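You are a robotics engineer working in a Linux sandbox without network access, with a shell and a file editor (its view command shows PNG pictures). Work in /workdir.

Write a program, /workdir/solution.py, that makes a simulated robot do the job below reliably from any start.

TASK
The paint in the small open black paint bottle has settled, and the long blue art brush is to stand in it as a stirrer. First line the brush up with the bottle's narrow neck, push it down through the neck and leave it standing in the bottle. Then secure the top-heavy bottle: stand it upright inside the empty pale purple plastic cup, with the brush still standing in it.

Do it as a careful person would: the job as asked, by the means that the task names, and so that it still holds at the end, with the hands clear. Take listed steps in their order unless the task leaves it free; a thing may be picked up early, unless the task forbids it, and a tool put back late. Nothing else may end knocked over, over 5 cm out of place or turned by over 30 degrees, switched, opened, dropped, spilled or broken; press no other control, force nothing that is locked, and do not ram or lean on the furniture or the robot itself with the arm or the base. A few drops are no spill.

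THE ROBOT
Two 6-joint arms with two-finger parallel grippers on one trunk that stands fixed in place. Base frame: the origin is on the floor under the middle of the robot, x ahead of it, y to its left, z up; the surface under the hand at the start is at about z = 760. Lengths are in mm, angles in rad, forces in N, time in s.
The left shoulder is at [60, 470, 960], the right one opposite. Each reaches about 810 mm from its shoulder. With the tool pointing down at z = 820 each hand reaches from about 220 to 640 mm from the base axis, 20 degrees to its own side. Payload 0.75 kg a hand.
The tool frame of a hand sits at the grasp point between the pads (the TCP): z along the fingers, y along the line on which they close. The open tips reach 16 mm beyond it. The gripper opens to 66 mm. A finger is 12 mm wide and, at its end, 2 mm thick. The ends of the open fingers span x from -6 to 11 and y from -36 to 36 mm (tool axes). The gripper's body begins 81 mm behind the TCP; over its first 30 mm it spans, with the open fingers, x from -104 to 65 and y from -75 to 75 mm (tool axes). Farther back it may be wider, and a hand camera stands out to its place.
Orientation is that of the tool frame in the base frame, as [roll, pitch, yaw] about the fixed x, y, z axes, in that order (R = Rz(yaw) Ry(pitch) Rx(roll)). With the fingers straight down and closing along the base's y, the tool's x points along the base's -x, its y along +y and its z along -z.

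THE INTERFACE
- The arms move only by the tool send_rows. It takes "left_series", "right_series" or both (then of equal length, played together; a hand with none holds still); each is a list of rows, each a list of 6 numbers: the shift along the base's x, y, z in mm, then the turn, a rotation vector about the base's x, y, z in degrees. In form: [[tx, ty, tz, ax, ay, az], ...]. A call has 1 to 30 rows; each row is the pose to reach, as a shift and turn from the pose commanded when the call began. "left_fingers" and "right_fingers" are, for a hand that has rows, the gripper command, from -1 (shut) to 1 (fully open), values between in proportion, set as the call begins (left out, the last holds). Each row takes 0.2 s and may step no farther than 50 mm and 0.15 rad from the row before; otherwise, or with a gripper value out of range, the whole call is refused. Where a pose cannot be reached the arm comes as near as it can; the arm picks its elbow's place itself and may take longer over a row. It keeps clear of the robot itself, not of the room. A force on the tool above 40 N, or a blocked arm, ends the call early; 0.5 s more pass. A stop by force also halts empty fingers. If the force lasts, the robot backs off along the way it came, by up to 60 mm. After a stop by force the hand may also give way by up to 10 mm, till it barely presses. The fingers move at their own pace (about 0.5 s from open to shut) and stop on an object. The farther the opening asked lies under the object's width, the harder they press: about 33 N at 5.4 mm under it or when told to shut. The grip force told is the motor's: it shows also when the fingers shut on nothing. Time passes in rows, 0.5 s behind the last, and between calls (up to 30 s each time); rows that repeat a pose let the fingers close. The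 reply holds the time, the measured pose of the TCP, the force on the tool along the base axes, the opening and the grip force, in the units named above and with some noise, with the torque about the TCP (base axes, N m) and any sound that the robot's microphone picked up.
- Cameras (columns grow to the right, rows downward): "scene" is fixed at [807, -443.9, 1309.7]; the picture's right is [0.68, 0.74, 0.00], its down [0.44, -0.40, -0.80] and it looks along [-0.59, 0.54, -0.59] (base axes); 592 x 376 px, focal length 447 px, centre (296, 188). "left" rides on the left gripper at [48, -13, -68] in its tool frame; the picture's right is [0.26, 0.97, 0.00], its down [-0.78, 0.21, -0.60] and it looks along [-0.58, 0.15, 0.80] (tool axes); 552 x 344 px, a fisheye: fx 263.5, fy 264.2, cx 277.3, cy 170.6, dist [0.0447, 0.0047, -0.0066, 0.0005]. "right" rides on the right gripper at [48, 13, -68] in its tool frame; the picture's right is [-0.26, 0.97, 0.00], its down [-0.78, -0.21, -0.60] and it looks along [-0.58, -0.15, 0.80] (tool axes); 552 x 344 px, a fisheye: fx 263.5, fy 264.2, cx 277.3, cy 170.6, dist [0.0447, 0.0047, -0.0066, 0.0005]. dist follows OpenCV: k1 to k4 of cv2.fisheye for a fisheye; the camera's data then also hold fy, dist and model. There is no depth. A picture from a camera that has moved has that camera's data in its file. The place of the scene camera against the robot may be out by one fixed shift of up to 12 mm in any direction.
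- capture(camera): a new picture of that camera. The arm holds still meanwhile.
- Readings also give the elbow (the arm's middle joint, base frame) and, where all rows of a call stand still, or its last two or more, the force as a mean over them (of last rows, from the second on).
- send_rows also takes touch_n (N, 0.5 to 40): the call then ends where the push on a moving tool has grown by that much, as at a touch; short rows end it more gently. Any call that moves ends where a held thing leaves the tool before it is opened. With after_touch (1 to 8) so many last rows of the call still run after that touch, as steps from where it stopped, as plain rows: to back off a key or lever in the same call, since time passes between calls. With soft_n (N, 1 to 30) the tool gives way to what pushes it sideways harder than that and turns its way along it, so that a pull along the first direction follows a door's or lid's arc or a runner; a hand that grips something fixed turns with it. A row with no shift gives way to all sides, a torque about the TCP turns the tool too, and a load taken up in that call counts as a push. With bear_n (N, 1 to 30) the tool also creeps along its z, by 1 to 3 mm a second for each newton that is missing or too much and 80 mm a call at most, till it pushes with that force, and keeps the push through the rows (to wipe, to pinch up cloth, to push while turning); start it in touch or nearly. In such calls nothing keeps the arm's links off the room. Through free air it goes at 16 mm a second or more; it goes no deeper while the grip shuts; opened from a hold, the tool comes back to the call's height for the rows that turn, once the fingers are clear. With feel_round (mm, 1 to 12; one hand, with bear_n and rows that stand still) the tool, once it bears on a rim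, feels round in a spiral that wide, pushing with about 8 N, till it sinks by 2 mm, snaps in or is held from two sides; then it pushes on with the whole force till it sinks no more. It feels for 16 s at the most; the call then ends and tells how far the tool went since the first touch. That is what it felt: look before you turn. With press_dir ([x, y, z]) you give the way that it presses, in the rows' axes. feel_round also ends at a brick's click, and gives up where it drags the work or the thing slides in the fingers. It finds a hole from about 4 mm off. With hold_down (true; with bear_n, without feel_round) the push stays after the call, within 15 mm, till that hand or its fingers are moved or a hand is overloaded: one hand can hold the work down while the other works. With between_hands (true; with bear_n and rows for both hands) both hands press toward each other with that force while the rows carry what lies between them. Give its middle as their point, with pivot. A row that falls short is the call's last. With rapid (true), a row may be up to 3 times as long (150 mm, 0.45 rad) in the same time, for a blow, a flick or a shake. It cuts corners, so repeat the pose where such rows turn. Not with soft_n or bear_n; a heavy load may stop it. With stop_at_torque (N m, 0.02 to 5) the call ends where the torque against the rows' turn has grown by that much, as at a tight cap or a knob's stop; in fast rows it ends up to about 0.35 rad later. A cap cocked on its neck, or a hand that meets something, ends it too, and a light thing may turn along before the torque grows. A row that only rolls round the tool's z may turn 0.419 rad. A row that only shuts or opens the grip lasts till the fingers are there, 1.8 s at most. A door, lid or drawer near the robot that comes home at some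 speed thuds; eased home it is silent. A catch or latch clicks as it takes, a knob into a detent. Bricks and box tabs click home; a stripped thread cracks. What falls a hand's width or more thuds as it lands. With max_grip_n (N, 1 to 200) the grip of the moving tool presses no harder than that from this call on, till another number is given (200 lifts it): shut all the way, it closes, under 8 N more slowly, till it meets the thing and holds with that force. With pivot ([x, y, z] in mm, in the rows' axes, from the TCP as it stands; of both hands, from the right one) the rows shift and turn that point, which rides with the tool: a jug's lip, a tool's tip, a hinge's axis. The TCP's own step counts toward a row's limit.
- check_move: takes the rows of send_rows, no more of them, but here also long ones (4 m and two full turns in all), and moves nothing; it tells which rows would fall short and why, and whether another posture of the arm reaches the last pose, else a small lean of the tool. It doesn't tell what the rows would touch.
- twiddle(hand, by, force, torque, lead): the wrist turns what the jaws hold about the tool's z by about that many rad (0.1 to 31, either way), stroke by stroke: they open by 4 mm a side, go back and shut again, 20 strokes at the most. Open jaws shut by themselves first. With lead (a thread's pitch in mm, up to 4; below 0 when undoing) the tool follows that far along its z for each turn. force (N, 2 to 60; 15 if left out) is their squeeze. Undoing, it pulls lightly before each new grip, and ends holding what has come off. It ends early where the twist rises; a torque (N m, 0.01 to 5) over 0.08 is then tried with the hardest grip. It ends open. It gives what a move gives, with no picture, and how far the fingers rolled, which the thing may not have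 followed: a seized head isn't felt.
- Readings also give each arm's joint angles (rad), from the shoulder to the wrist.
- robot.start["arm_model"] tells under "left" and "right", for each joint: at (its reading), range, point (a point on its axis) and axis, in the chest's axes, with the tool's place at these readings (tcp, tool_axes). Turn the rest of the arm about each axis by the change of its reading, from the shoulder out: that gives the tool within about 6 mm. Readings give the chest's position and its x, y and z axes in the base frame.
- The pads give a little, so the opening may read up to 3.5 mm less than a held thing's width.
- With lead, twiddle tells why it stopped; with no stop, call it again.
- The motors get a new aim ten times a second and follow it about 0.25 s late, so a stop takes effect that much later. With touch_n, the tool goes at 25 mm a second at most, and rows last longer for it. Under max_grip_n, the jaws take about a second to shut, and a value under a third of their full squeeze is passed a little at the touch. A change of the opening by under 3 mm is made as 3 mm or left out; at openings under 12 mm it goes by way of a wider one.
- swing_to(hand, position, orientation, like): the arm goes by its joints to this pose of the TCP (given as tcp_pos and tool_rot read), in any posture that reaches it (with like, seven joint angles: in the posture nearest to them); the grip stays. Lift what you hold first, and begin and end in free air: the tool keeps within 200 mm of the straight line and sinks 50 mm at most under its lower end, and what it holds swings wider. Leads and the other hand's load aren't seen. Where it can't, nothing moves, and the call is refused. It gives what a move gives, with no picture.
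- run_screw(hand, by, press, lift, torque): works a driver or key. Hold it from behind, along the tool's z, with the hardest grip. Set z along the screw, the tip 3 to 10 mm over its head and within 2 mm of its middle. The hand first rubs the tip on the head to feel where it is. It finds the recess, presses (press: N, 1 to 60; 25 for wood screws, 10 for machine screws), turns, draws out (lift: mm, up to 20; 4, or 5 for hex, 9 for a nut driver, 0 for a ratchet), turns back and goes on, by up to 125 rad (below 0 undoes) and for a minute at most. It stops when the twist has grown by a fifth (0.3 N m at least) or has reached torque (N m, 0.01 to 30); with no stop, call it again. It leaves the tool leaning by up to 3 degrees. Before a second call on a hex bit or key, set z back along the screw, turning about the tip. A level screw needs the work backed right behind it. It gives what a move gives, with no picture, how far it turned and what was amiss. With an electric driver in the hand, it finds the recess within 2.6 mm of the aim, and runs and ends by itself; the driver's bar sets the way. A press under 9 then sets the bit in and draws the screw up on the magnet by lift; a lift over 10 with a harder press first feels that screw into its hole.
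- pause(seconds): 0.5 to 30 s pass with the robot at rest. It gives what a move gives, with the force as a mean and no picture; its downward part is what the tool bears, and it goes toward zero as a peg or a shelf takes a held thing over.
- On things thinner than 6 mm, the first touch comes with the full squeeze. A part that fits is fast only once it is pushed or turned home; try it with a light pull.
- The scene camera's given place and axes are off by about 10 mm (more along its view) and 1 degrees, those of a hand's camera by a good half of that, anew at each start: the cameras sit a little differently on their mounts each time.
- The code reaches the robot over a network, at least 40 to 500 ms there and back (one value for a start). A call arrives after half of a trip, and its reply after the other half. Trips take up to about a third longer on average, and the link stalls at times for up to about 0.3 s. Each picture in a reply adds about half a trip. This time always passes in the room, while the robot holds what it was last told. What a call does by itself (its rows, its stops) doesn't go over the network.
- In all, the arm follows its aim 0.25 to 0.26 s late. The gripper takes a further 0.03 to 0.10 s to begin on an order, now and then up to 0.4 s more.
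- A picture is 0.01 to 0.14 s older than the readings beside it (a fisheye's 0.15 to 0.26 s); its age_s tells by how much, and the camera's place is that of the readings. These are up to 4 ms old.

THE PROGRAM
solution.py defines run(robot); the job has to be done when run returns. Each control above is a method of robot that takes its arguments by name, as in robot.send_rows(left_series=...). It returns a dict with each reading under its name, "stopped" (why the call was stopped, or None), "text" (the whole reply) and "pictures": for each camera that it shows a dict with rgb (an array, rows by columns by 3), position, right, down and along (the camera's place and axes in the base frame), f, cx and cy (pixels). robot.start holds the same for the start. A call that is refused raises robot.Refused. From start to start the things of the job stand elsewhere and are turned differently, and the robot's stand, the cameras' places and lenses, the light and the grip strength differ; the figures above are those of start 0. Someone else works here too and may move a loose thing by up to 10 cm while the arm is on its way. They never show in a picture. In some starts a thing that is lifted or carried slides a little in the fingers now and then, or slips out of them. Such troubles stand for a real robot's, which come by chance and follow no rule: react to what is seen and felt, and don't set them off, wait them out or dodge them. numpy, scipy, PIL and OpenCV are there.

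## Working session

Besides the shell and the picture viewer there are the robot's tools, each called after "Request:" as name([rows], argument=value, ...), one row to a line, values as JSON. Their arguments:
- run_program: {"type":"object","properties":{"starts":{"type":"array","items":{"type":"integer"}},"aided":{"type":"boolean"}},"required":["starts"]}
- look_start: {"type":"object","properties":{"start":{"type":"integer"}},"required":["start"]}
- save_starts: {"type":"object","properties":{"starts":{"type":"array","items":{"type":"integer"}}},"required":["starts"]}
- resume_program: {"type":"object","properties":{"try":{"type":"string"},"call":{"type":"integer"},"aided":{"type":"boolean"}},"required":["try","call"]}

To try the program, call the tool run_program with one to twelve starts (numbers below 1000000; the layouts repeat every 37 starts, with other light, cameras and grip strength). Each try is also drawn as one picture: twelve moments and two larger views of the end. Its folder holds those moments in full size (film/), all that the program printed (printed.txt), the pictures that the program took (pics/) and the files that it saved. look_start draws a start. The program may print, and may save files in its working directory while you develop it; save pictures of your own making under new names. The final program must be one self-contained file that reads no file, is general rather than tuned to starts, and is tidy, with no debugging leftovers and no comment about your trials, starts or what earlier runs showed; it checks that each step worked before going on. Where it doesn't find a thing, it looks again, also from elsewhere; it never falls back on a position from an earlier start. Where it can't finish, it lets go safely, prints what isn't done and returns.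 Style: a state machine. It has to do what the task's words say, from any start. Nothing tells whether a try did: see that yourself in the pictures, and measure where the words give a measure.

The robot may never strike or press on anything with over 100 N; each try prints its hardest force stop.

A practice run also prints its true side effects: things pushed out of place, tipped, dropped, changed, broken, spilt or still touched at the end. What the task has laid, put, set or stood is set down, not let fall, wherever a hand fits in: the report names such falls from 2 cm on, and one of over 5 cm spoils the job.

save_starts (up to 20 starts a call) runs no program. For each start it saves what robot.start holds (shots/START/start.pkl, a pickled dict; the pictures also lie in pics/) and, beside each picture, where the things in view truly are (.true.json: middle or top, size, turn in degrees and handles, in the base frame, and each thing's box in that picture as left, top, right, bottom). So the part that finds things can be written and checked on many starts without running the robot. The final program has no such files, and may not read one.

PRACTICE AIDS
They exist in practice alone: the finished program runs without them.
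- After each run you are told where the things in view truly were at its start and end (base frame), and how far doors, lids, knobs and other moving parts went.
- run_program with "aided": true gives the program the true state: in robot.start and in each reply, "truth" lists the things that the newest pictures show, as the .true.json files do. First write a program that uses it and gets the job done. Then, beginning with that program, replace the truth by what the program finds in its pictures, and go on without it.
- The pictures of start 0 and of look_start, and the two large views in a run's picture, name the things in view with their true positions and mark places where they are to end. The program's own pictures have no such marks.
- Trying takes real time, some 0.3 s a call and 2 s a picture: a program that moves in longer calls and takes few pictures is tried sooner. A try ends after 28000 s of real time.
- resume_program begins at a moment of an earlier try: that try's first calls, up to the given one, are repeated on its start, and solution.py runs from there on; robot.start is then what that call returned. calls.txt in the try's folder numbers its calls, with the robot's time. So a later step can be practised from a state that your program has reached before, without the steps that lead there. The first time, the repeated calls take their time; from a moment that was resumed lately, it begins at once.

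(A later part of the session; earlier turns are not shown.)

View /workdir/dev/m0.png

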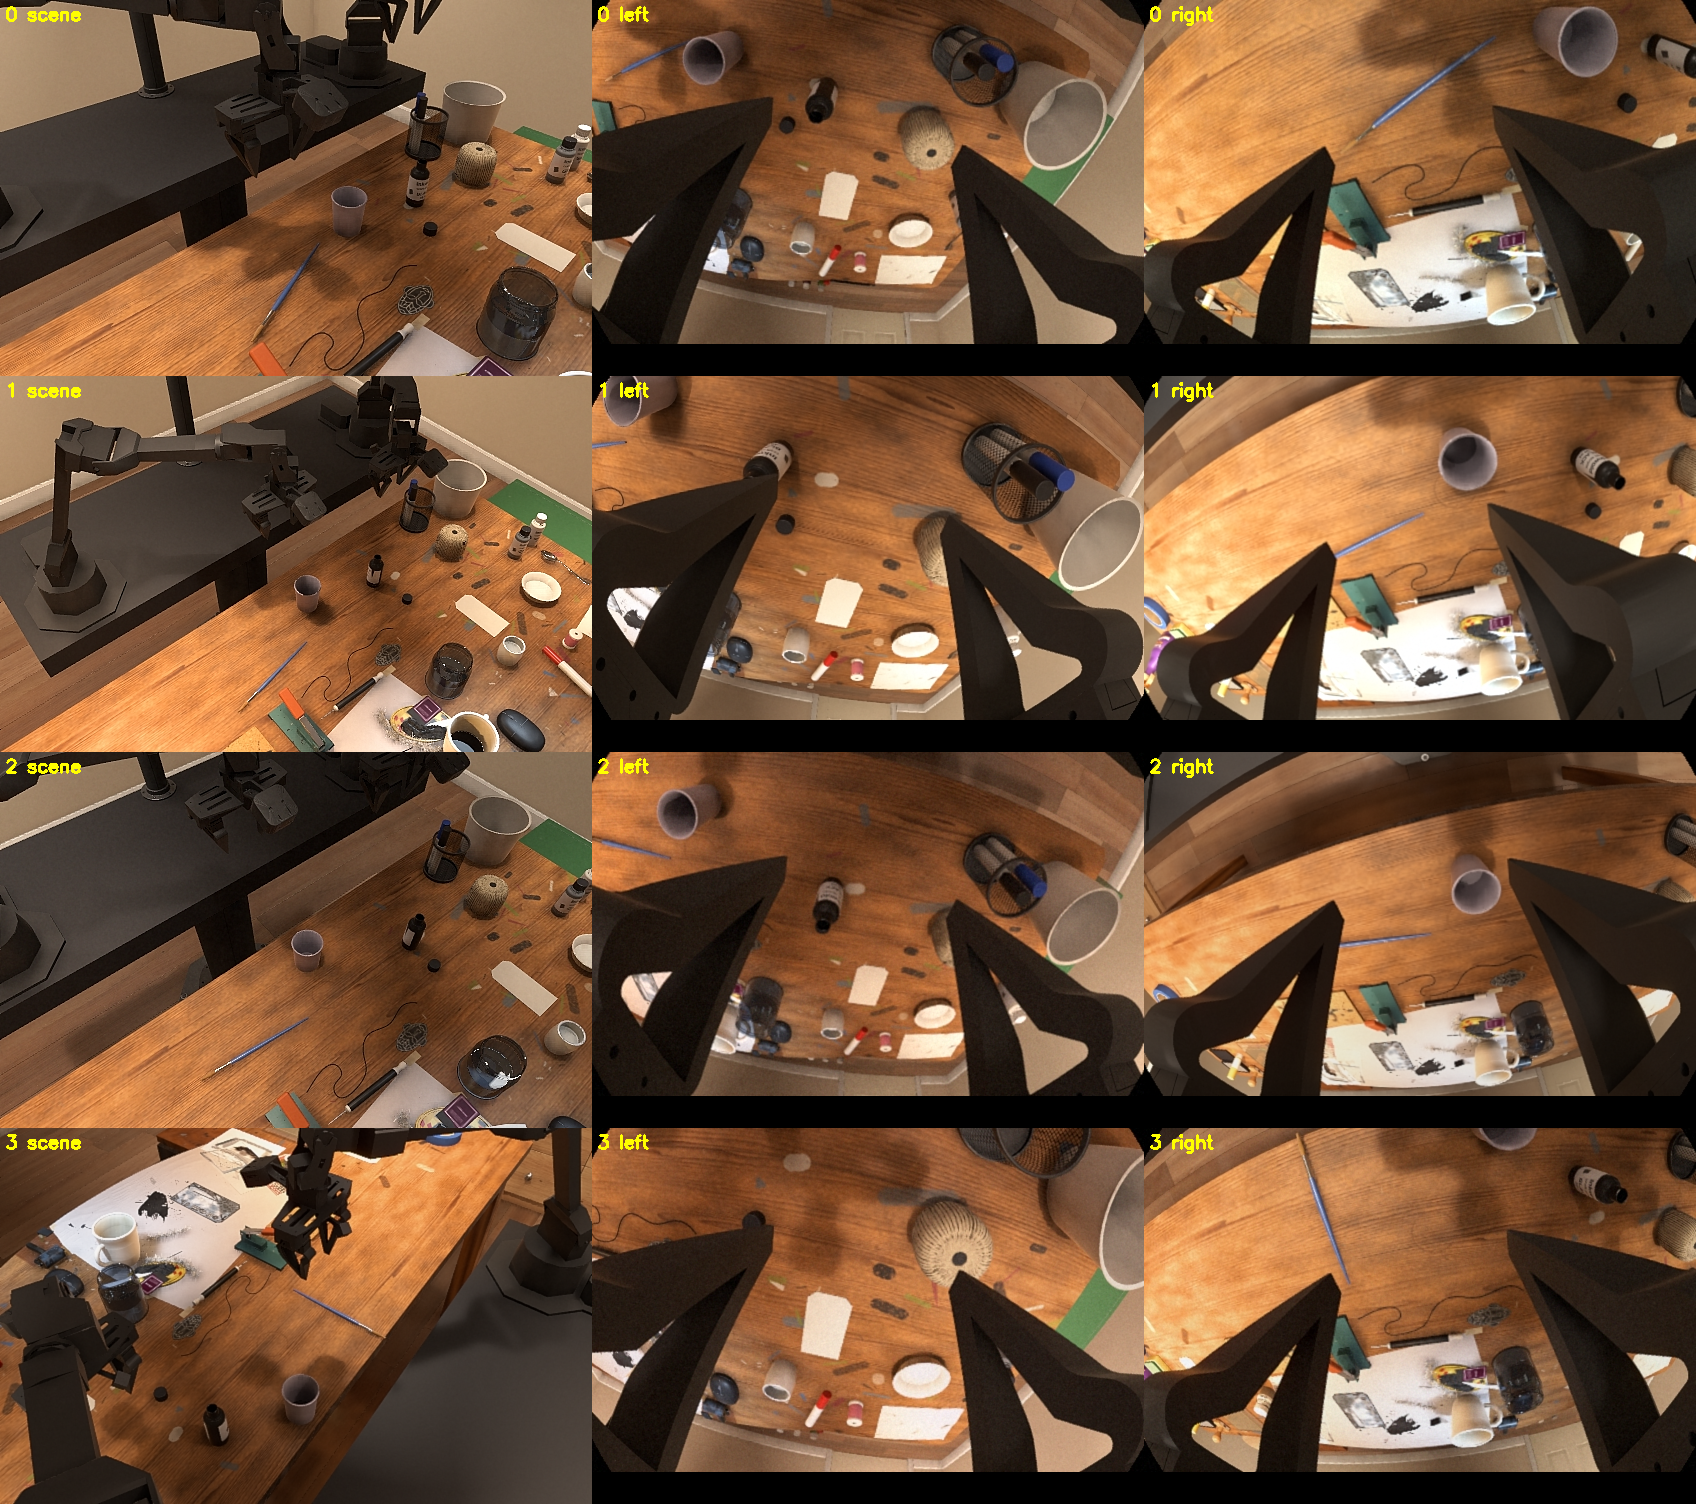

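View /workdir/dev/m4.png

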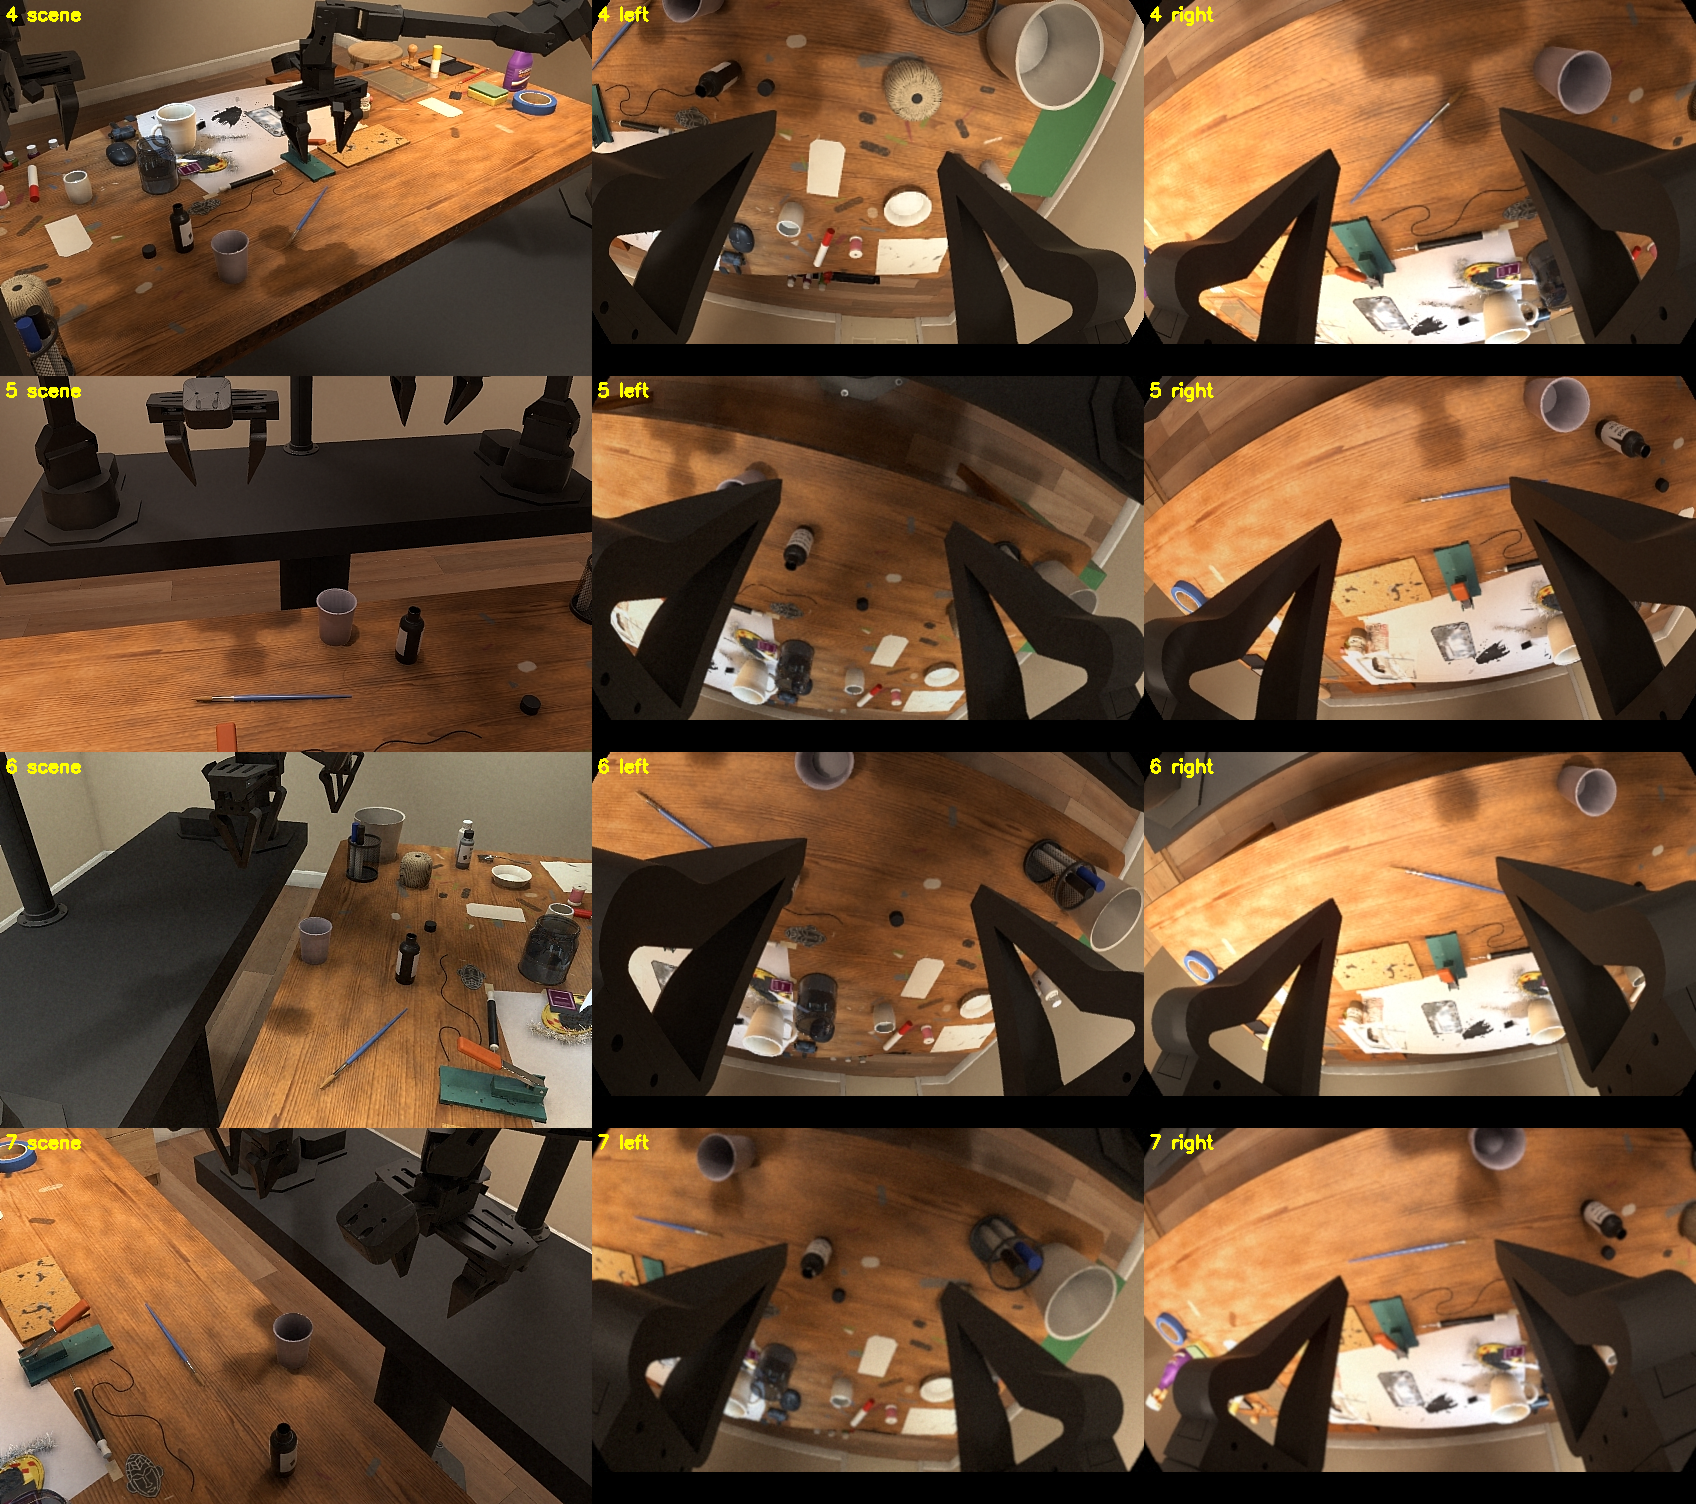

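```bash
cd /workdir; cat > dev/crops.py <<'E'
import pickle,json,numpy as np,cv2
for name,fn,sz in [('black paint bottle','bot',40),('plastic cup','cup',45)]:
    ims=[]
    for s in [0,4,5,6,7,11,12,17,18,19,20,29,34,36,21]:
        d=pickle.load(open(f'shots/{s}/start.pkl','rb'))
        for t in json.load(open(f'shots/{s}/pics/000_scene.true.json'))['things']:
            if t['name']==name and 'box' in t:
                b=t['box'];cx=(b[0]+b[2])//2;cy=(b[1]+b[3])//2
                im=cv2.copyMakeBorder(d['pictures']['scene']['rgb'][:,:,::-1],sz,sz,sz,sz,0)[cy:cy+2*sz,cx:cx+2*sz]
                im=(255*(im/255.)**0.7).astype(np.uint8)
                ims.append(cv2.resize(im,(320,320),interpolation=cv2.INTER_CUBIC))
    while len(ims)%5: ims.append(ims[0]*0)
    cv2.imwrite(f'dev/{fn}.png',np.vstack([np.hstack(ims[i:i+5]) for i in range(0,len(ims),5)]))
d=pickle.load(open(f'shots/5/start.pkl','rb'))
cv2.imwrite('dev/s5.png',cv2.resize((255*(d['pictures']['scene']['rgb'][:,:,::-1]/255.)**0.6).astype(np.uint8),None,fx=2.8,fy=2.8,interpolation=cv2.INTER_CUBIC))
E
python3 dev/crops.py
```

```text
(no output)
```

View /workdir/dev/bot.png

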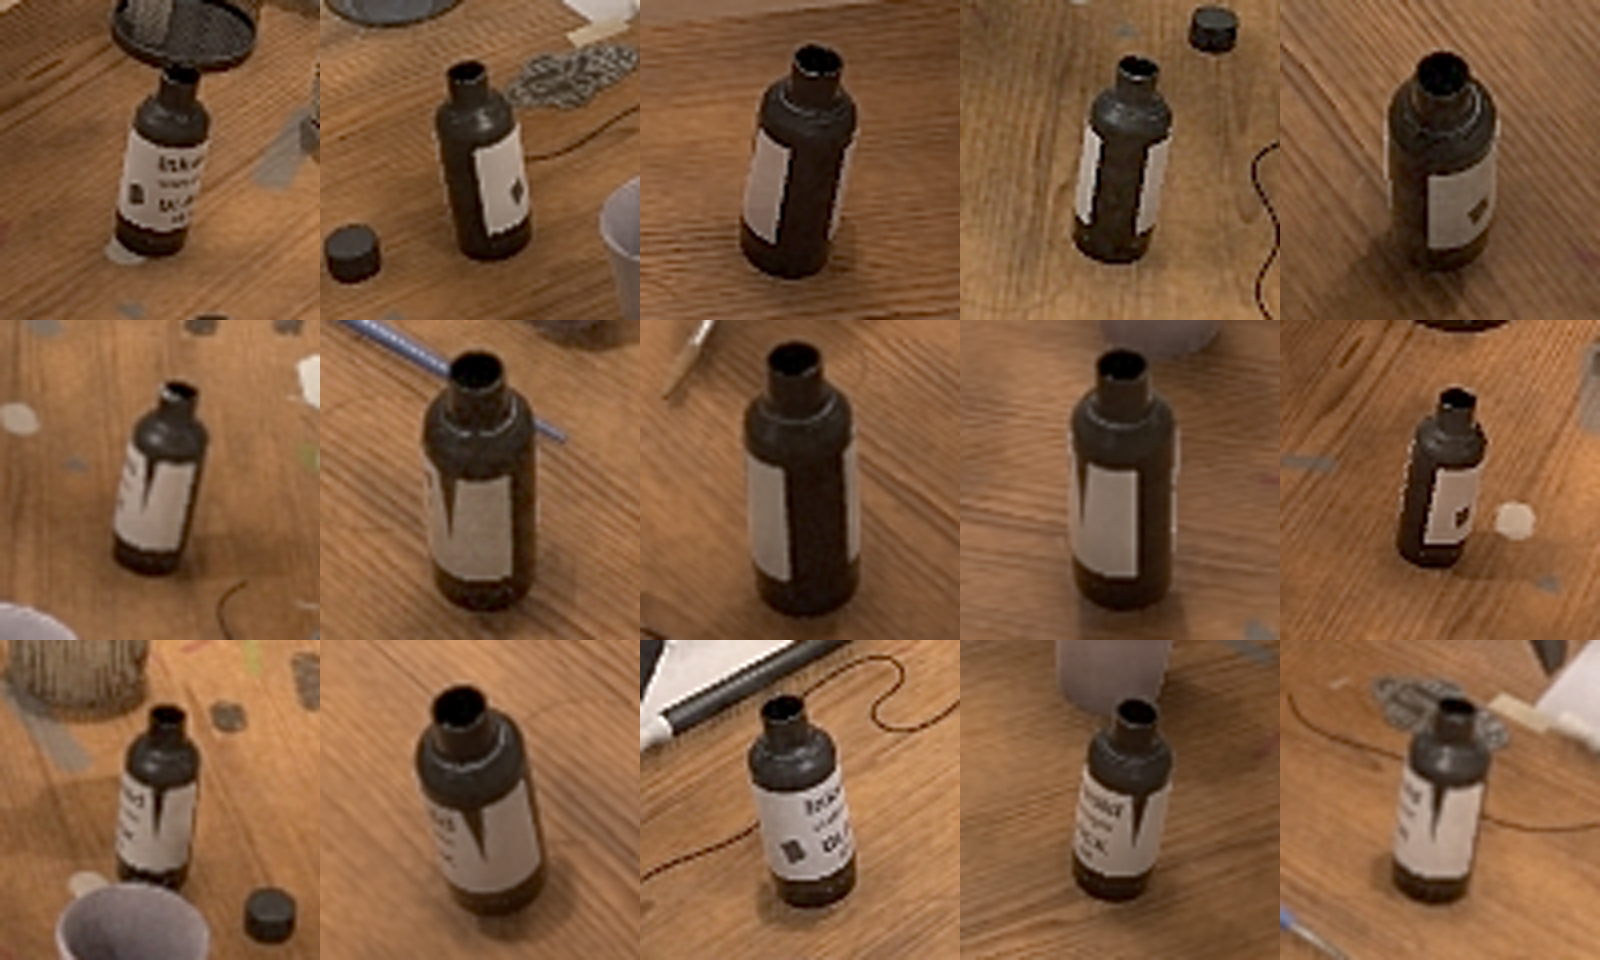

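View /workdir/dev/s5.png

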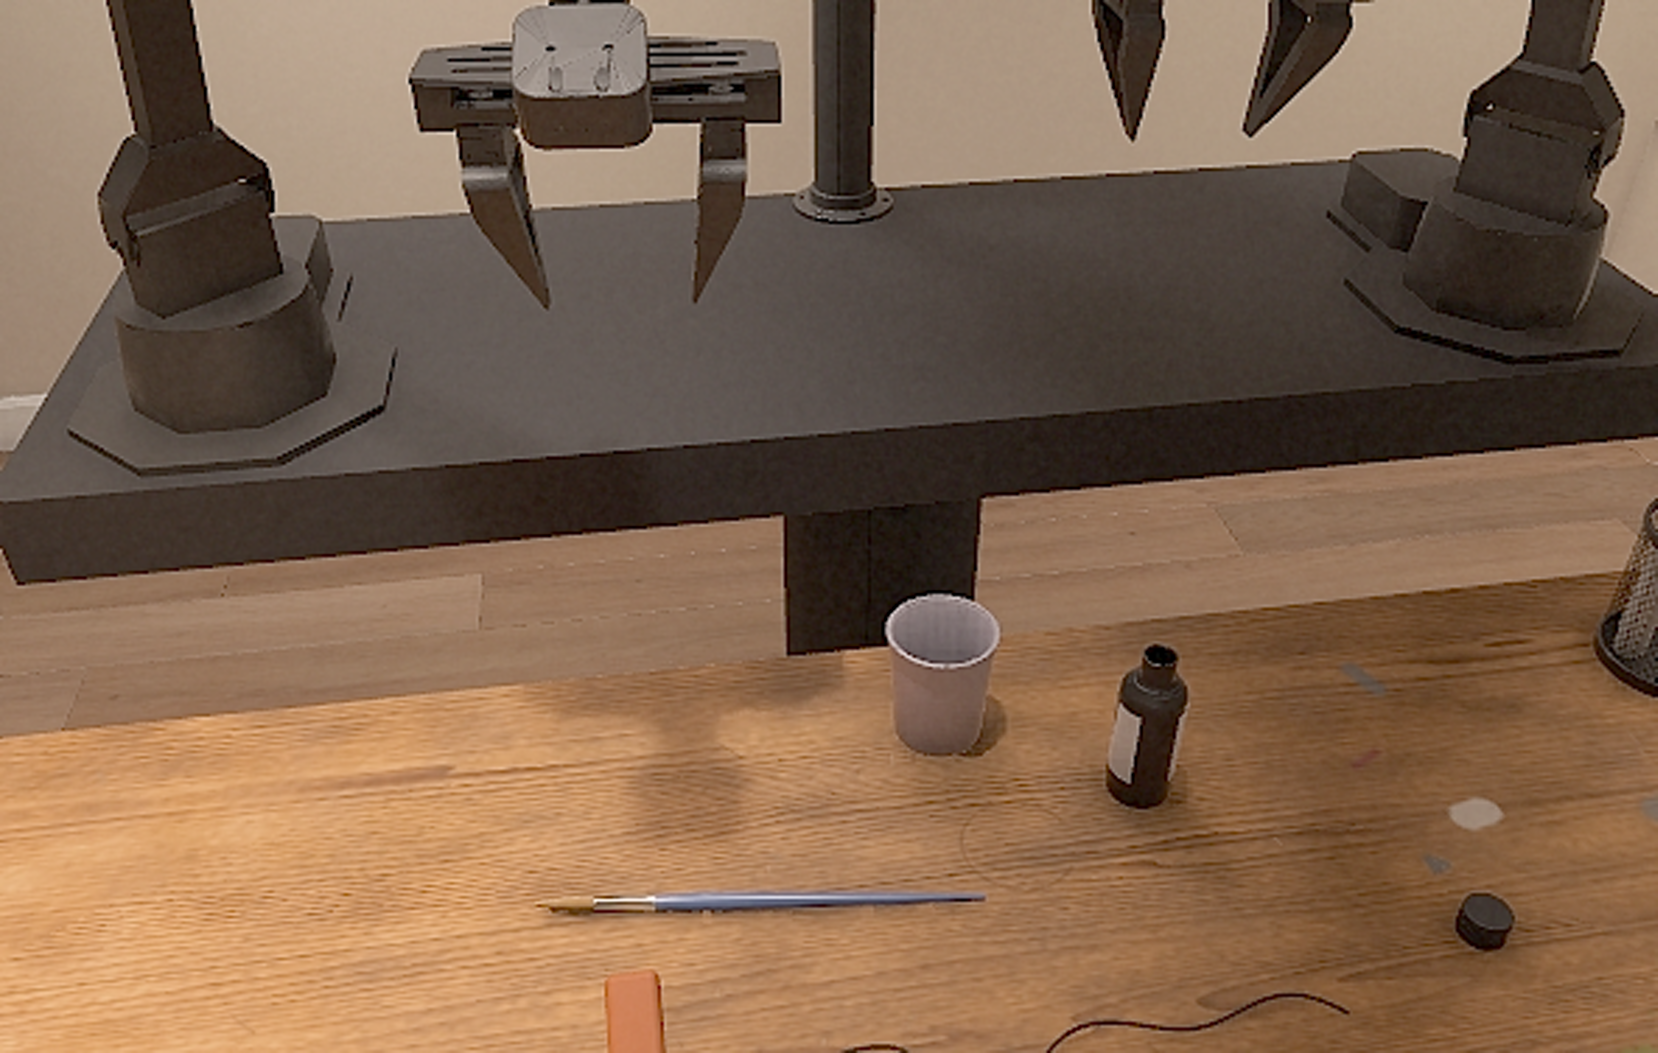

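```bash
cd /workdir; cat > dev/summ2.py <<'E'
import pickle,json,glob,numpy as np,collections
A=collections.defaultdict(list)
for s in range(37):
    T={}
    for c in ['scene','left','right']:
        for t in json.load(open(f'shots/{s}/pics/000_{c}.true.json'))['things']:
            T.setdefault(t['name'],t)
    for n,t in T.items():
        if 'centre' in t: A[n].append((t['centre'],t.get('size'),t.get('foot_top_z')))
for n,v in A.items():
    c=np.array([a[0] for a in v]); print(n,len(v),c.min(0),c.max(0),v[0][1],v[0][2])
for s in range(0,37,6):
    d=pickle.load(open(f'shots/{s}/start.pkl','rb'))
    for c in ['left','right']:
        p=d['pictures'][c]; print(s,c,p['f'],p['fy'],p['cx'],p['cy'],p['dist'])
E
python3 dev/summ2.py
cat > dev/base.py <<'E'
import numpy as np, cv2, pickle
from scipy.spatial.transform import Rotation as Rot
UPPER, FORE, HAND, CRANK = 305.9, 300.0, 199.7, 0.1974
SIGN = {'left': -1.0, 'right': 1.0}
def unit(v):
    v = np.asarray(v, float); return v / np.linalg.norm(v)
def rotv(v): return Rot.from_rotvec(np.asarray(v, float)).as_matrix()
def logr(R): return Rot.from_matrix(R).as_rotvec()
def rpy(R): return Rot.from_matrix(R).as_euler('xyz')
def from_rpy(a): return Rot.from_euler('xyz', a).as_matrix()
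def shoulder(hand): return np.array([60., -470. * SIGN[hand], 960.])
def fk(hand, q):
    s = SIGN[hand]; a, b, c, d, e, f = q
    R = rotv([0, 0, s * a]); up = b + CRANK
    elbow = shoulder(hand) + R @ np.array([np.sin(up), 0, np.cos(up)]) * UPPER
    R = R @ rotv([0, b + c, 0])
    wrist = elbow + R[:, 2] * FORE
    R = R @ rotv([0, 0, s * d]) @ rotv([0, e, 0]) @ rotv([0, 0, s * f])
    return wrist + R[:, 2] * HAND, R, elbow, wrist
def ik(hand, p, R):
    s = SIGN[hand]; w = p - R[:, 2] * HAND - shoulder(hand); d = np.linalg.norm(w)
    if d > UPPER + FORE - 0.5: return []
    az = np.arctan2(w[1], w[0])
    bend = np.arccos((d * d - UPPER**2 - FORE**2) / (2 * UPPER * FORE))
    up = np.arctan2(np.hypot(w[0], w[1]), w[2]) - np.arctan2(FORE * np.sin(bend), UPPER + FORE * np.cos(bend))
    b, c = up - CRANK, bend + CRANK
    M = (rotv([0, 0, az]) @ rotv([0, b + c, 0])).T @ R
    out = []
    for k in (1, -1):
        e = k * np.arccos(np.clip(M[2, 2], -1, 1))
        out.append(np.array([s * az, b, c, s * np.arctan2(k * M[1, 2], k * M[0, 2]), e, s * np.arctan2(k * M[2, 1], -k * M[2, 0])]))
    return out
def tool(az, pitch, camup):
    """z at azimuth az, pitch below horizontal; camup: +x side up"""
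    z = np.array([np.cos(az) * np.cos(pitch), np.sin(az) * np.cos(pitch), -np.sin(pitch)])
    y = np.array([-np.sin(az), np.cos(az), 0.]) * (-1 if camup else 1)
    return np.column_stack([np.cross(y, z), y, z])
def q6(r, hand):
    q = r[hand + '_joint angles']; return np.array(q[:2] + q[3:], float) if isinstance(q, list) else np.delete(q, 2)
def pose(r, hand): return np.array(r[hand + '_tcp_pos'], float), from_rpy(r[hand + '_tool_rot'])
E
cat > dev/t1.py <<'E'
exec(open('dev/base.py').read())
for s in (0,3,9):
    d=pickle.load(open(f'shots/{s}/start.pkl','rb'))
    for h in SIGN:
        p,R=pose(d,h); q=q6(d,h); P,RR,e,w=fk(h,q); print(np.round(P-p,1),np.round(logr(RR@R.T),4),np.round(e-d[h+'_elbow'],1),np.round(ik(h,p,R)[0]-q,4))
        c=d['pictures'][h]; print('  cam',np.round(R.T@(c['position']-p),2),np.round(R.T@c['right'],4),np.round(R.T@c['along'],4))
E
python3 dev/t1.py
```

```text
art brush 37 [ 326. -235.  765.] [499.   3. 765.] [225.0, 9.0, 10.0] [760.0, 770.0]
black paint bottle 37 [374. -72. 808.] [509. 199. 808.] [35.0, 35.0, 96.0] [760.0, 856.0]
marker pen cap 36 [342. 238. 877.] [442. 438. 877.] [18.0, 18.0, 45.0] [854.0, 899.0]
plastic cup 37 [ 298. -153.  797.] [457. 176. 797.] [62.0, 60.0, 73.0] [760.0, 833.0]
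black lacing cord 35 [ 560. -205.  761.] [660.  -5. 761.] None None
marker pen 37 [342. 238. 827.] [442. 438. 827.] [18.0, 18.0, 126.0] [764.0, 890.0]
punch lever 28 [ 593. -370.  826.] [ 693. -170.  826.] None None
awl 21 [ 618. -242.  767.] [718. -42. 767.] [176.0, 14.0, 14.0] [759.0, 775.0]
pen pot 37 [350. 260. 809.] [450. 460. 809.] [80.0, 80.0, 98.0] [760.0, 858.0]
mask cut-out 29 [ 595. -105.  761.] [695.  95. 761.] [51.0, 76.0, 1.0] [760.0, 761.0]
ball of twine 35 [480. 250. 795.] [580. 450. 795.] [73.0, 73.0, 70.0] [760.0, 830.0]
lever punch 6 [ 602. -270.  782.] [ 652. -170.  782.] [62.0, 134.0, 43.0] [760.0, 803.0]
lid 36 [520.  40. 768.] [620. 470. 852.] [24.0, 24.0, 16.0] [760.0, 776.0]
slop tub 15 [370. 400. 817.] [470. 550. 817.] [138.0, 135.0, 114.0] [760.0, 875.0]
blank tag 8 [660. 145. 761.] [660. 345. 761.] [60.0, 120.0, 1.0] [760.0, 761.0]
grey paint bottle 3 [600. 370. 808.] [600. 470. 808.] [35.0, 35.0, 96.0] [760.0, 856.0]
cork piercing mat 1 [ 645. -385.  764.] [ 645. -385.  764.] [200.0, 115.0, 8.0] [760.0, 768.0]
rinse jar 1 [720. 135. 813.] [720. 135. 813.] [80.0, 78.0, 106.0] [760.0, 866.0]
0 left 263.5 264.2 277.3 170.6 [ 0.0447  0.0047 -0.0066  0.0005]
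0 right 263.5 264.2 277.3 170.6 [ 0.0447  0.0047 -0.0066  0.0005]
6 left 263.5 264.2 277.3 170.6 [ 0.0447  0.0047 -0.0066  0.0005]
6 right 263.5 264.2 277.3 170.6 [ 0.0447  0.0047 -0.0066  0.0005]
12 left 263.5 264.2 277.3 170.6 [ 0.0447  0.0047 -0.0066  0.0005]
12 right 263.5 264.2 277.3 170.6 [ 0.0447  0.0047 -0.0066  0.0005]
18 left 263.5 264.2 277.3 170.6 [ 0.0447  0.0047 -0.0066  0.0005]
18 right 263.5 264.2 277.3 170.6 [ 0.0447  0.0047 -0.0066  0.0005]
24 left 263.5 264.2 277.3 170.6 [ 0.0447  0.0047 -0.0066  0.0005]
24 right 263.5 264.2 277.3 170.6 [ 0.0447  0.0047 -0.0066  0.0005]
30 left 263.5 264.2 277.3 170.6 [ 0.0447  0.0047 -0.0066  0.0005]
30 right 263.5 264.2 277.3 170.6 [ 0.0447  0.0047 -0.0066  0.0005]
36 left 263.5 264.2 277.3 170.6 [ 0.0447  0.0047 -0.0066  0.0005]
36 right 263.5 264.2 277.3 170.6 [ 0.0447  0.0047 -0.0066  0.0005]
[ 0.  -0.3  0.2] [ 0.0007 -0.0002 -0.0004] [ 0.2  0.3 -0.5] [-0.001  -0.0009  0.0017  0.0007 -0.0011 -0.0006]
  cam [ 47.8  -12.72 -68.46] [2.555e-01 9.668e-01 5.000e-04] [-0.5786  0.1524  0.8013]
[ 0.5  0.4 -0.2] [ 0.001  -0.0007  0.0004] [ 0.3  0.1 -0.3] [ 0.0003 -0.0016  0.0018 -0.0002  0.0009  0.0007]
  cam [ 47.27  12.75 -68.67] [-2.567e-01  9.664e-01 -6.000e-04] [-0.5778 -0.153   0.8017]
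[ 0.4 -0.6  0.1] [ 0.0008  0.0001 -0.0014] [0.1 0.  0.2] [-0.0011 -0.0025  0.0042  0.0007 -0.0021  0.0002]
  cam [ 47.28 -12.71 -68.29] [0.2549 0.967  0.0017] [-0.5786  0.1512  0.8015]
[-0.2  0.7 -0.7] [-0.0002  0.002   0.0025] [-0.2  0.2 -0.2] [-0.0006 -0.0028  0.0024 -0.0014 -0.0009  0.0018]
  cam [ 47.86  12.59 -68.38] [-0.2563  0.9665  0.0022] [-0.5776 -0.155   0.8015]
[ 0.4  0.1 -0.5] [ 0.0008  0.0019 -0.0003] [ 0.8 -0.1 -0.2] [ 0.0005 -0.0026  0.002   0.0001 -0.0015  0.0008]
  cam [ 47.49 -12.6  -68.5 ] [0.2546 0.967  0.0012] [-0.5767  0.1508  0.8029]
[-0.1  0.9 -0.5] [0.0012 0.0011 0.0025] [-0.4  0.4 -0.4] [-0.0005 -0.0027  0.003  -0.0015  0.0002  0.0019]
  cam [ 47.59  12.75 -68.21] [-2.561e-01  9.667e-01  8.000e-04] [-0.5763 -0.1533  0.8027]
```

```bash
cd /workdir; cat > dev/exp_common.py <<'E'
import time
class X:
    def __init__(s, robot):
        s.robot=robot; s.r=robot.start; s.log=[]; s.truth={}
        s.note('start',s.r)
    def note(s,tag,r):
        s.r=r
        for t in r.get('truth',[]) if isinstance(r.get('truth',[]),list) else r['truth'].get('things',[]):
            s.truth[t['name']]=t
        s.log.append((tag,r))
    def save(s): pickle.dump(s.log,open('log.pkl','wb'))
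    def move(s,hand,p,R,step=30,hold=1,tag='',**kw):
        p0,R0=pose(s.r,hand); d=np.array(p)-p0; w=logr(R@R0.T)
        n=int(np.ceil(max(np.linalg.norm(d)/step,np.linalg.norm(w)/0.13,1)))
        rows=[list(d*(i+1)/n)+list(np.degrees(w)*(i+1)/n) for i in range(n)]
        rows+= [rows[-1]]*hold
        r=s.robot.send_rows(**{hand+'_series':[[float(v) for v in x] for x in rows]},**kw); s.note('move'+tag,r)
        s.show(hand,p,R,tag)
    def show(s,hand,p,R,tag=''):
        p1,R1=pose(s.r,hand); r=s.r
        print(tag,hand,'t',r['time'],'err',np.round(p1-p,1),np.round(np.degrees(logr(R1@R.T)),2),'F',r[hand+'_force'],'op',r[hand+'_opening'],r['stopped'],list(r.get('pictures',{})))
    def swing(s,hand,p,R,k=0):
        q=ik(hand,np.array(p,float),R)[k]; print('q',np.round(q,2))
        r=s.robot.swing_to(hand=hand,position=[float(v) for v in p],orientation=[float(v) for v in rpy(R)],like=[float(v) for v in np.insert(q,2,0)]); s.note('swing',r); s.show(hand,p,R,'swing'); print(np.round(q6(r,hand),2))
    def cap(s,c,tag=''):
        r=s.robot.capture(camera=c); s.note('cap'+tag,r); return r['pictures'][c]
E
cat > dev/e1.py <<'E'
def run(robot):
    x=X(robot); print([m for m in dir(robot) if not m.startswith('_')]); print(type(robot.start['truth']))
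    bo=np.array(x.truth['black paint bottle']['centre']); br=np.array(x.truth['art brush']['centre'])
    az=np.arctan2(*(bo-shoulder('left'))[[1,0]])+np.radians(-35)
    R=tool(az,np.radians(32),True); neck=np.array([bo[0],bo[1],848.])
    p=neck-R[:,2]*60+[0,0,50]
    print(ik('left',p,R))
    k=int(np.argmin([max(abs(q[3]),abs(q[5])) for q in ik('left',p,R)]))
    x.swing('left',p,R,k); print(x.r['text'])
    for i in range(3): x.move('left',p,R)
    print(x.r['text'])
    c=x.cap('left'); print(x.r['text']); x.cap('scene')
    p=neck-R[:,2]*40+[0,0,15]
    for i in range(3): x.move('left',p,R)
    x.cap('left'); x.cap('scene')
    for d in ([1,0,0],[1,0,0],[1,0,0],[1,0,0],[-1,0,0],[-1,0,0],[-1,0,0],[-1,0,0],[0,0,1],[0,0,1],[0,0,1],[0,0,1],[0,0,1],[0,0,1],[0,0,-1],[0,0,-1],[0,0,-1],[0,0,-1],[0,0,-1],[0,0,-1]):
        p0,R0=pose(x.r,'left'); x.move('left',p0+np.array(d)*2.,R0,tag=str(d)); print('    moved',np.round(pose(x.r,'left')[0]-p0,1))
    yaw=np.radians(x.truth['art brush']['yaw']); u=np.array([np.cos(yaw),np.sin(yaw),0])
    R=np.column_stack([u,np.cross([0,0,-1],u),[0,0,-1]])
    for z in (900,830):
        p=np.array([br[0],br[1],z])-u*35
        for i in range(3): x.move('right',p,R)
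        x.cap('right'); x.cap('scene')
    for f in (0.,-0.4,-1.):
        x.move('right',p,R,hold=4,right_fingers=f); x.cap('right')
    x.save()
E
cat dev/base.py dev/exp_common.py dev/e1.py > solution.py
```

```text
(no output)
```

Request:
run_program(starts=[5], aided=true)

```text
start 5: the program crashed; ended at 5 s after 6 calls; force stops 0; side effects: none; picture: runs/003_start5/film.png
truly, at the start (base frame, mm): art brush middle [499.0, -158.0, 765.0], turned -97.0 degrees; paint black top [451.0, 55.0, 764.0], turned -95.0 degrees; black paint bottle middle [451.0, 55.0, 808.0], turned -95.0 degrees; lilac cup top [387.0, -43.0, 764.0], turned -75.0 degrees; plastic cup middle [387.0, -43.0, 797.0], turned -75.0 degrees; punch lever middle [643.0, -220.0, 826.0], turned to -0.0 degrees (shut 0.0, open 24.0); marker pen middle [392.0, 388.0, 827.0], turned 90.0 degrees; marker pen middle [377.0, 402.0, 827.0], turned 90.0 degrees; black lacing cord middle [610.0, -55.0, 761.0]; lever punch middle [652.0, -220.0, 782.0], turned 90.0 degrees; pen pot middle [400.0, 410.0, 809.0], turned 90.0 degrees; awl middle [668.0, -92.0, 767.0], turned -93.0 degrees; lid middle [570.0, 190.0, 768.0], turned 90.0 degrees; cork piercing mat middle [645.0, -385.0, 764.0], turned 90.0 degrees
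truly, at the end (base frame, mm): art brush middle [499.0, -158.0, 765.0], turned -97.0 degrees; paint black top [451.0, 55.0, 764.0], turned -95.0 degrees; black paint bottle middle [451.0, 55.0, 808.0], turned -95.0 degrees; lilac cup top [387.0, -43.0, 764.0], turned -75.0 degrees; lid middle [570.0, 190.0, 768.0], turned 90.0 degrees; plastic cup middle [387.0, -43.0, 797.0], turned -75.0 degrees; mask cut-out middle [645.0, 45.0, 761.0], turned -180.0 degrees; black lacing cord middle [610.0, -55.0, 761.0]; marker pen middle [392.0, 388.0, 827.0], turned 90.0 degrees; ball of twine middle [530.0, 400.0, 795.0], turned 90.0 degrees; pen pot middle [400.0, 410.0, 809.0], turned 90.0 degrees; awl middle [668.0, -92.0, 767.0], turned -93.0 degrees; rinse jar middle [770.0, 84.0, 813.0], turned 90.0 degrees; blank tag middle [710.0, 295.0, 761.0], turned 90.0 degrees; punch lever middle [643.0, -220.0, 826.0], turned to -0.0 degrees (shut 0.0, open 24.0); plastic card middle [786.0, 1.0, 767.0], turned 90.0 degrees
truly, parts that move: punch lever turns from 0 (shut) to 24 (open) degrees: -0 at the start, -0 to -0 on the way, -0 at the end
0.22 -1.07] F [3.0, -1.4, 5.1] op 66.0 None []
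[0.5  0.39 1.82 1.38 0.77 1.2 ]
time: 2.3
left_tcp_pos: [442.0, 104.2, 928.4]
left_tool_rot: [-3.133, -1.007, -1.452]
left_force: [3.0, -1.4, 5.1]
left_ft_torque: [-0.05, 0.08, -0.37]
left_opening: 66.0
left_grasp_force: 0.0
left_joint angles: [0.504, 0.394, 0.0, 1.815, 1.382, 0.766, 1.196]
left_elbow: [209.2, 387.9, 1213.9]
right_tcp_pos: [365.6, -202.6, 1047.7]
right_tool_rot: [-3.137, -0.01, 3.141]
right_force: [-2.5, -1.7, -2.1]
right_ft_torque: [0.08, -0.23, 0.0]
right_opening: 66.0
right_grasp_force: 0.0
right_joint angles: [0.717, 0.166, 0.0, 1.4, 0.003, 1.587, 0.716]
right_elbow: [141.7, -398.9, 1246.1]
chest position: [-0.1, 0.0, 959.8]
chest axes: [[1.0, 0.0, 0.0], [0.0, 1.0, 0.0], [0.0, 0.0, 1.0]]
 left t 3.3 err [ 0.4  0.2 -3.7] [0.14 0.35 0.46] F [4.9, -1.4, 2.7] op 66.0 None []
 left t 4.2 err [ 0.   1.4 -4.6] [0.32 0.66 0.48] F [-0.9, -1.7, 0.0] op 66.0 None []
 left t 5.2 err [-1.4  1.  -4.4] [0.32 0.69 0.09] F [-4.1, 0.8, -1.4] op 66.0 None []
time: 5.2
left_tcp_pos: [442.3, 106.4, 925.4]
left_tool_rot: [3.121, -1.005, -1.407]
left_force: [-4.1, 0.8, -1.4]
left_ft_torque: [0.27, -0.21, 0.27]
left_opening: 66.0
left_grasp_force: 0.0
left_joint angles: [0.501, 0.394, 0.0, 1.827, 1.396, 0.759, 1.199]
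left_elbow: [209.2, 387.9, 1213.9]
right_tcp_pos: [365.7, -202.6, 1047.8]
right_tool_rot: [-3.137, -0.01, 3.141]
right_force: [-2.0, 0.0, -1.8]
right_ft_torque: [0.04, -0.19, -0.01]
right_opening: 66.0
right_grasp_force: 0.0
right_joint angles: [0.717, 0.166, 0.0, 1.4, 0.003, 1.587, 0.716]
right_elbow: [141.7, -398.9, 1246.1]
left joints allow a turn about the tool's z of: [4.189, -1.745]
chest position: [-0.1, 0.0, 959.8]
chest axes: [[1.0, 0.0, 0.0], [0.0, 1.0, 0.0], [0.0, 0.0, 1.0]]
taken
Traceback (most recent call last):
  File "solution.py", line 80, in run
    for i in range(3): x.move('left',p,R)
                       ~~~~~~^^^^^^^^^^^^
  File "solution.py", line 53, in move
    p0,R0=pose(s.r,hand); d=np.array(p)-p0; w=logr(R@R0.T)
          ~~~~^^^^^^^^^^
  File "solution.py", line 40, in pose
    def pose(r, hand): return np.array(r[hand + '_tcp_pos'], float), from_rpy(r[hand + '_tool_rot'])
                                       ~^^^^^^^^^^^^^^^^^^^
KeyError: 'left_tcp_pos'
```

```bash
cd /workdir; python3 - <<'E'
s=open('dev/exp_common.py').read()
s=s.replace("        s.r=r\n","        if 'left_tcp_pos' in r: s.r=r\n")
open('dev/exp_common.py','w').write(s)
s=open('dev/e1.py').read()
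s=s.replace("; print(x.r['text'])","").replace("    print(x.r['text'])\n","")
open('dev/e1.py','w').write(s)
E
cat dev/base.py dev/exp_common.py dev/e1.py > solution.py; head -5 runs/003_start5/printed.txt; ls runs/003_start5
```

```text
['Refused', 'start']
<class 'list'>
[array([0.50175253, 0.38858234, 1.82257893, 1.39578478, 0.75790431,
       1.19745292]), array([ 0.50175253,  0.38858234,  1.82257893, -1.74580788, -0.75790431,
       -1.94413973])]
calls.txt
film
film.png
pics
printed.txt
solution.py
```

Request:
run_program(starts=[5], aided=true)

```text
start 5: the program ran to its end; ended at 41 s after 47 calls; force stops 0; side effects: none; picture: runs/004_start5/film.png
truly, at the start (base frame, mm): art brush middle [499.0, -158.0, 765.0], turned -97.0 degrees; paint black top [451.0, 55.0, 764.0], turned -95.0 degrees; black paint bottle middle [451.0, 55.0, 808.0], turned -95.0 degrees; lilac cup top [387.0, -43.0, 764.0], turned -75.0 degrees; plastic cup middle [387.0, -43.0, 797.0], turned -75.0 degrees; punch lever middle [643.0, -220.0, 826.0], turned to -0.0 degrees (shut 0.0, open 24.0); marker pen middle [392.0, 388.0, 827.0], turned 90.0 degrees; marker pen middle [377.0, 402.0, 827.0], turned 90.0 degrees; black lacing cord middle [610.0, -55.0, 761.0]; lever punch middle [652.0, -220.0, 782.0], turned 90.0 degrees; pen pot middle [400.0, 410.0, 809.0], turned 90.0 degrees; awl middle [668.0, -92.0, 767.0], turned -93.0 degrees; lid middle [570.0, 190.0, 768.0], turned 90.0 degrees; cork piercing mat middle [645.0, -385.0, 764.0], turned 90.0 degrees
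truly, at the end (base frame, mm): art brush middle [499.0, -158.0, 765.0], turned -97.0 degrees; paint black top [451.0, 55.0, 764.0], turned -95.0 degrees; black paint bottle middle [451.0, 55.0, 808.0], turned -95.0 degrees; lilac cup top [387.0, -43.0, 764.0], turned -75.0 degrees; black lacing cord middle [610.0, -55.0, 761.0]; plastic cup middle [387.0, -43.0, 797.0], turned -75.0 degrees; punch lever middle [643.0, -220.0, 826.0], turned to -0.0 degrees (shut 0.0, open 24.0); awl middle [668.0, -92.0, 767.0], turned -93.0 degrees; lid middle [570.0, 190.0, 768.0], turned 90.0 degrees; lever punch middle [652.0, -220.0, 782.0], turned 90.0 degrees; punch pin middle [693.0, -220.0, 787.0], slid to -0.0 (shut 0.0, open 6.0); mask cut-out middle [645.0, 45.0, 761.0], turned -180.0 degrees; long eyelash yarn middle [793.0, -71.0, 761.0]; cork piercing mat middle [645.0, -385.0, 764.0], turned 90.0 degrees; marker pen middle [392.0, 388.0, 827.0], turned 90.0 degrees; plastic card middle [786.0, 1.0, 767.0], turned 90.0 degrees
truly, parts that move: punch lever turns from 0 (shut) to 24 (open) degrees: -0 at the start, -0 to -0 on the way, -0 at the end; punch pin slides from 0 (shut) to 6 (open) mm: -0 at the start, -0 to -0 on the way, -0 at the end
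 F [7.5, -2.9, 1.8] op 66.0 None []
    moved [-1.6  0.  -1.5]
[-1, 0, 0] left t 16.2 err [-0.8  0.4 -2.6] [ 0.08  0.26 -0.1 ] F [9.9, -2.9, -1.2] op 66.0 None []
    moved [-2.8  0.4 -2.6]
[0, 0, 1] left t 17.2 err [-0.5 -0.1 -2.3] [0.05 0.07 0.02] F [6.7, -3.2, -2.9] op 66.0 None []
    moved [-0.5 -0.1 -0.3]
[0, 0, 1] left t 18.1 err [-0.9  0.5 -2.6] [0.2  0.19 0.04] F [6.0, -3.7, -4.0] op 66.0 None []
    moved [-0.9  0.5 -0.6]
[0, 0, 1] left t 19.1 err [-0.4  0.3 -2.5] [ 0.12  0.3  -0.03] F [5.2, -2.8, -5.0] op 66.0 None []
    moved [-0.4  0.3 -0.5]
[0, 0, 1] left t 20.1 err [ 0.  -0.1 -2.4] [ 0.2   0.19 -0.07] F [7.0, -3.8, -6.7] op 66.0 None []
    moved [ 0.  -0.1 -0.4]
[0, 0, 1] left t 21.0 err [-0.8  0.5 -2.4] [0.24 0.26 0.06] F [5.1, -3.8, -7.5] op 66.0 None []
    moved [-0.8  0.5 -0.4]
[0, 0, 1] left t 22.0 err [-0.3  0.2 -2.1] [0.03 0.13 0.04] F [7.7, -4.8, -9.4] op 66.0 None []
    moved [-0.3  0.2 -0.1]
[0, 0, -1] left t 22.9 err [ 0.  -0.1  2.2] [0. 0. 0.] F [10.0, -5.6, -7.6] op 66.0 None []
    moved [ 0.  -0.1  0.2]
[0, 0, -1] left t 23.9 err [ 0.6 -0.3  2.8] [-0.19 -0.26 -0.06] F [9.7, -4.5, -6.1] op 66.0 None []
    moved [ 0.6 -0.3  0.8]
[0, 0, -1] left t 24.8 err [ 0.2 -0.2  2.8] [-0.19 -0.25 -0.01] F [4.8, -2.6, -3.6] op 66.0 None []
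    moved [ 0.2 -0.2  0.8]
[0, 0, -1] left t 25.8 err [ 0.3 -0.2  2.5] [-0.2  -0.22  0.12] F [6.8, -2.7, -3.3] op 66.0 None []
    moved [ 0.3 -0.2  0.5]
[0, 0, -1] left t 26.8 err [ 0.4 -0.3  2.3] [-0.03 -0.16 -0.16] F [3.4, -1.7, -0.3] op 66.0 None []
    moved [ 0.4 -0.3  0.3]
[0, 0, -1] left t 27.7 err [ 0.3 -0.3  2.5] [-0.19 -0.28 -0.01] F [4.6, -2.1, 0.1] op 66.0 None []
    moved [ 0.3 -0.3  0.5]
 right t 30.9 err [-2.7 -1.5 -0.6] [0.25 1.1  0.11] F [-27.0, -20.1, -4.5] op 66.0 None []
 right t 31.8 err [-0.3 -1.2 -0.3] [0.23 0.47 0.11] F [-19.4, -14.7, -2.2] op 66.0 None []
 right t 32.8 err [ 1.2 -0.5  1. ] [-0.12 -0.08  0.11] F [-25.0, -20.9, -4.2] op 66.0 None []
 right t 34.3 err [0.8 1.2 3.8] [ 0.34 -0.54 -0.4 ] F [3.2, 1.2, 5.5] op 66.0 None []
 right t 35.2 err [ 0.2  0.9 -0.6] [ 0.02 -0.33 -0.  ] F [-2.5, -2.0, 4.6] op 66.0 None []
 right t 36.2 err [ 0.   0.8 -0.9] [-0.03 -0.2  -0.  ] F [-0.3, -1.2, 4.2] op 66.0 None []
 right t 37.9 err [-2.  -1.1 -2.2] [-0.34  0.54 -0.  ] F [-12.7, -9.3, 0.7] op 33.0 None []
 right t 39.5 err [-1.6 -0.7 -1.8] [-0.17  0.52 -0.  ] F [-10.0, -7.1, 1.3] op 20.1 None []
 right t 41.2 err [1.2 1.3 1.1] [ 0.27 -0.13 -0.  ] F [4.5, 4.4, 3.6] op 0.0 None []
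```

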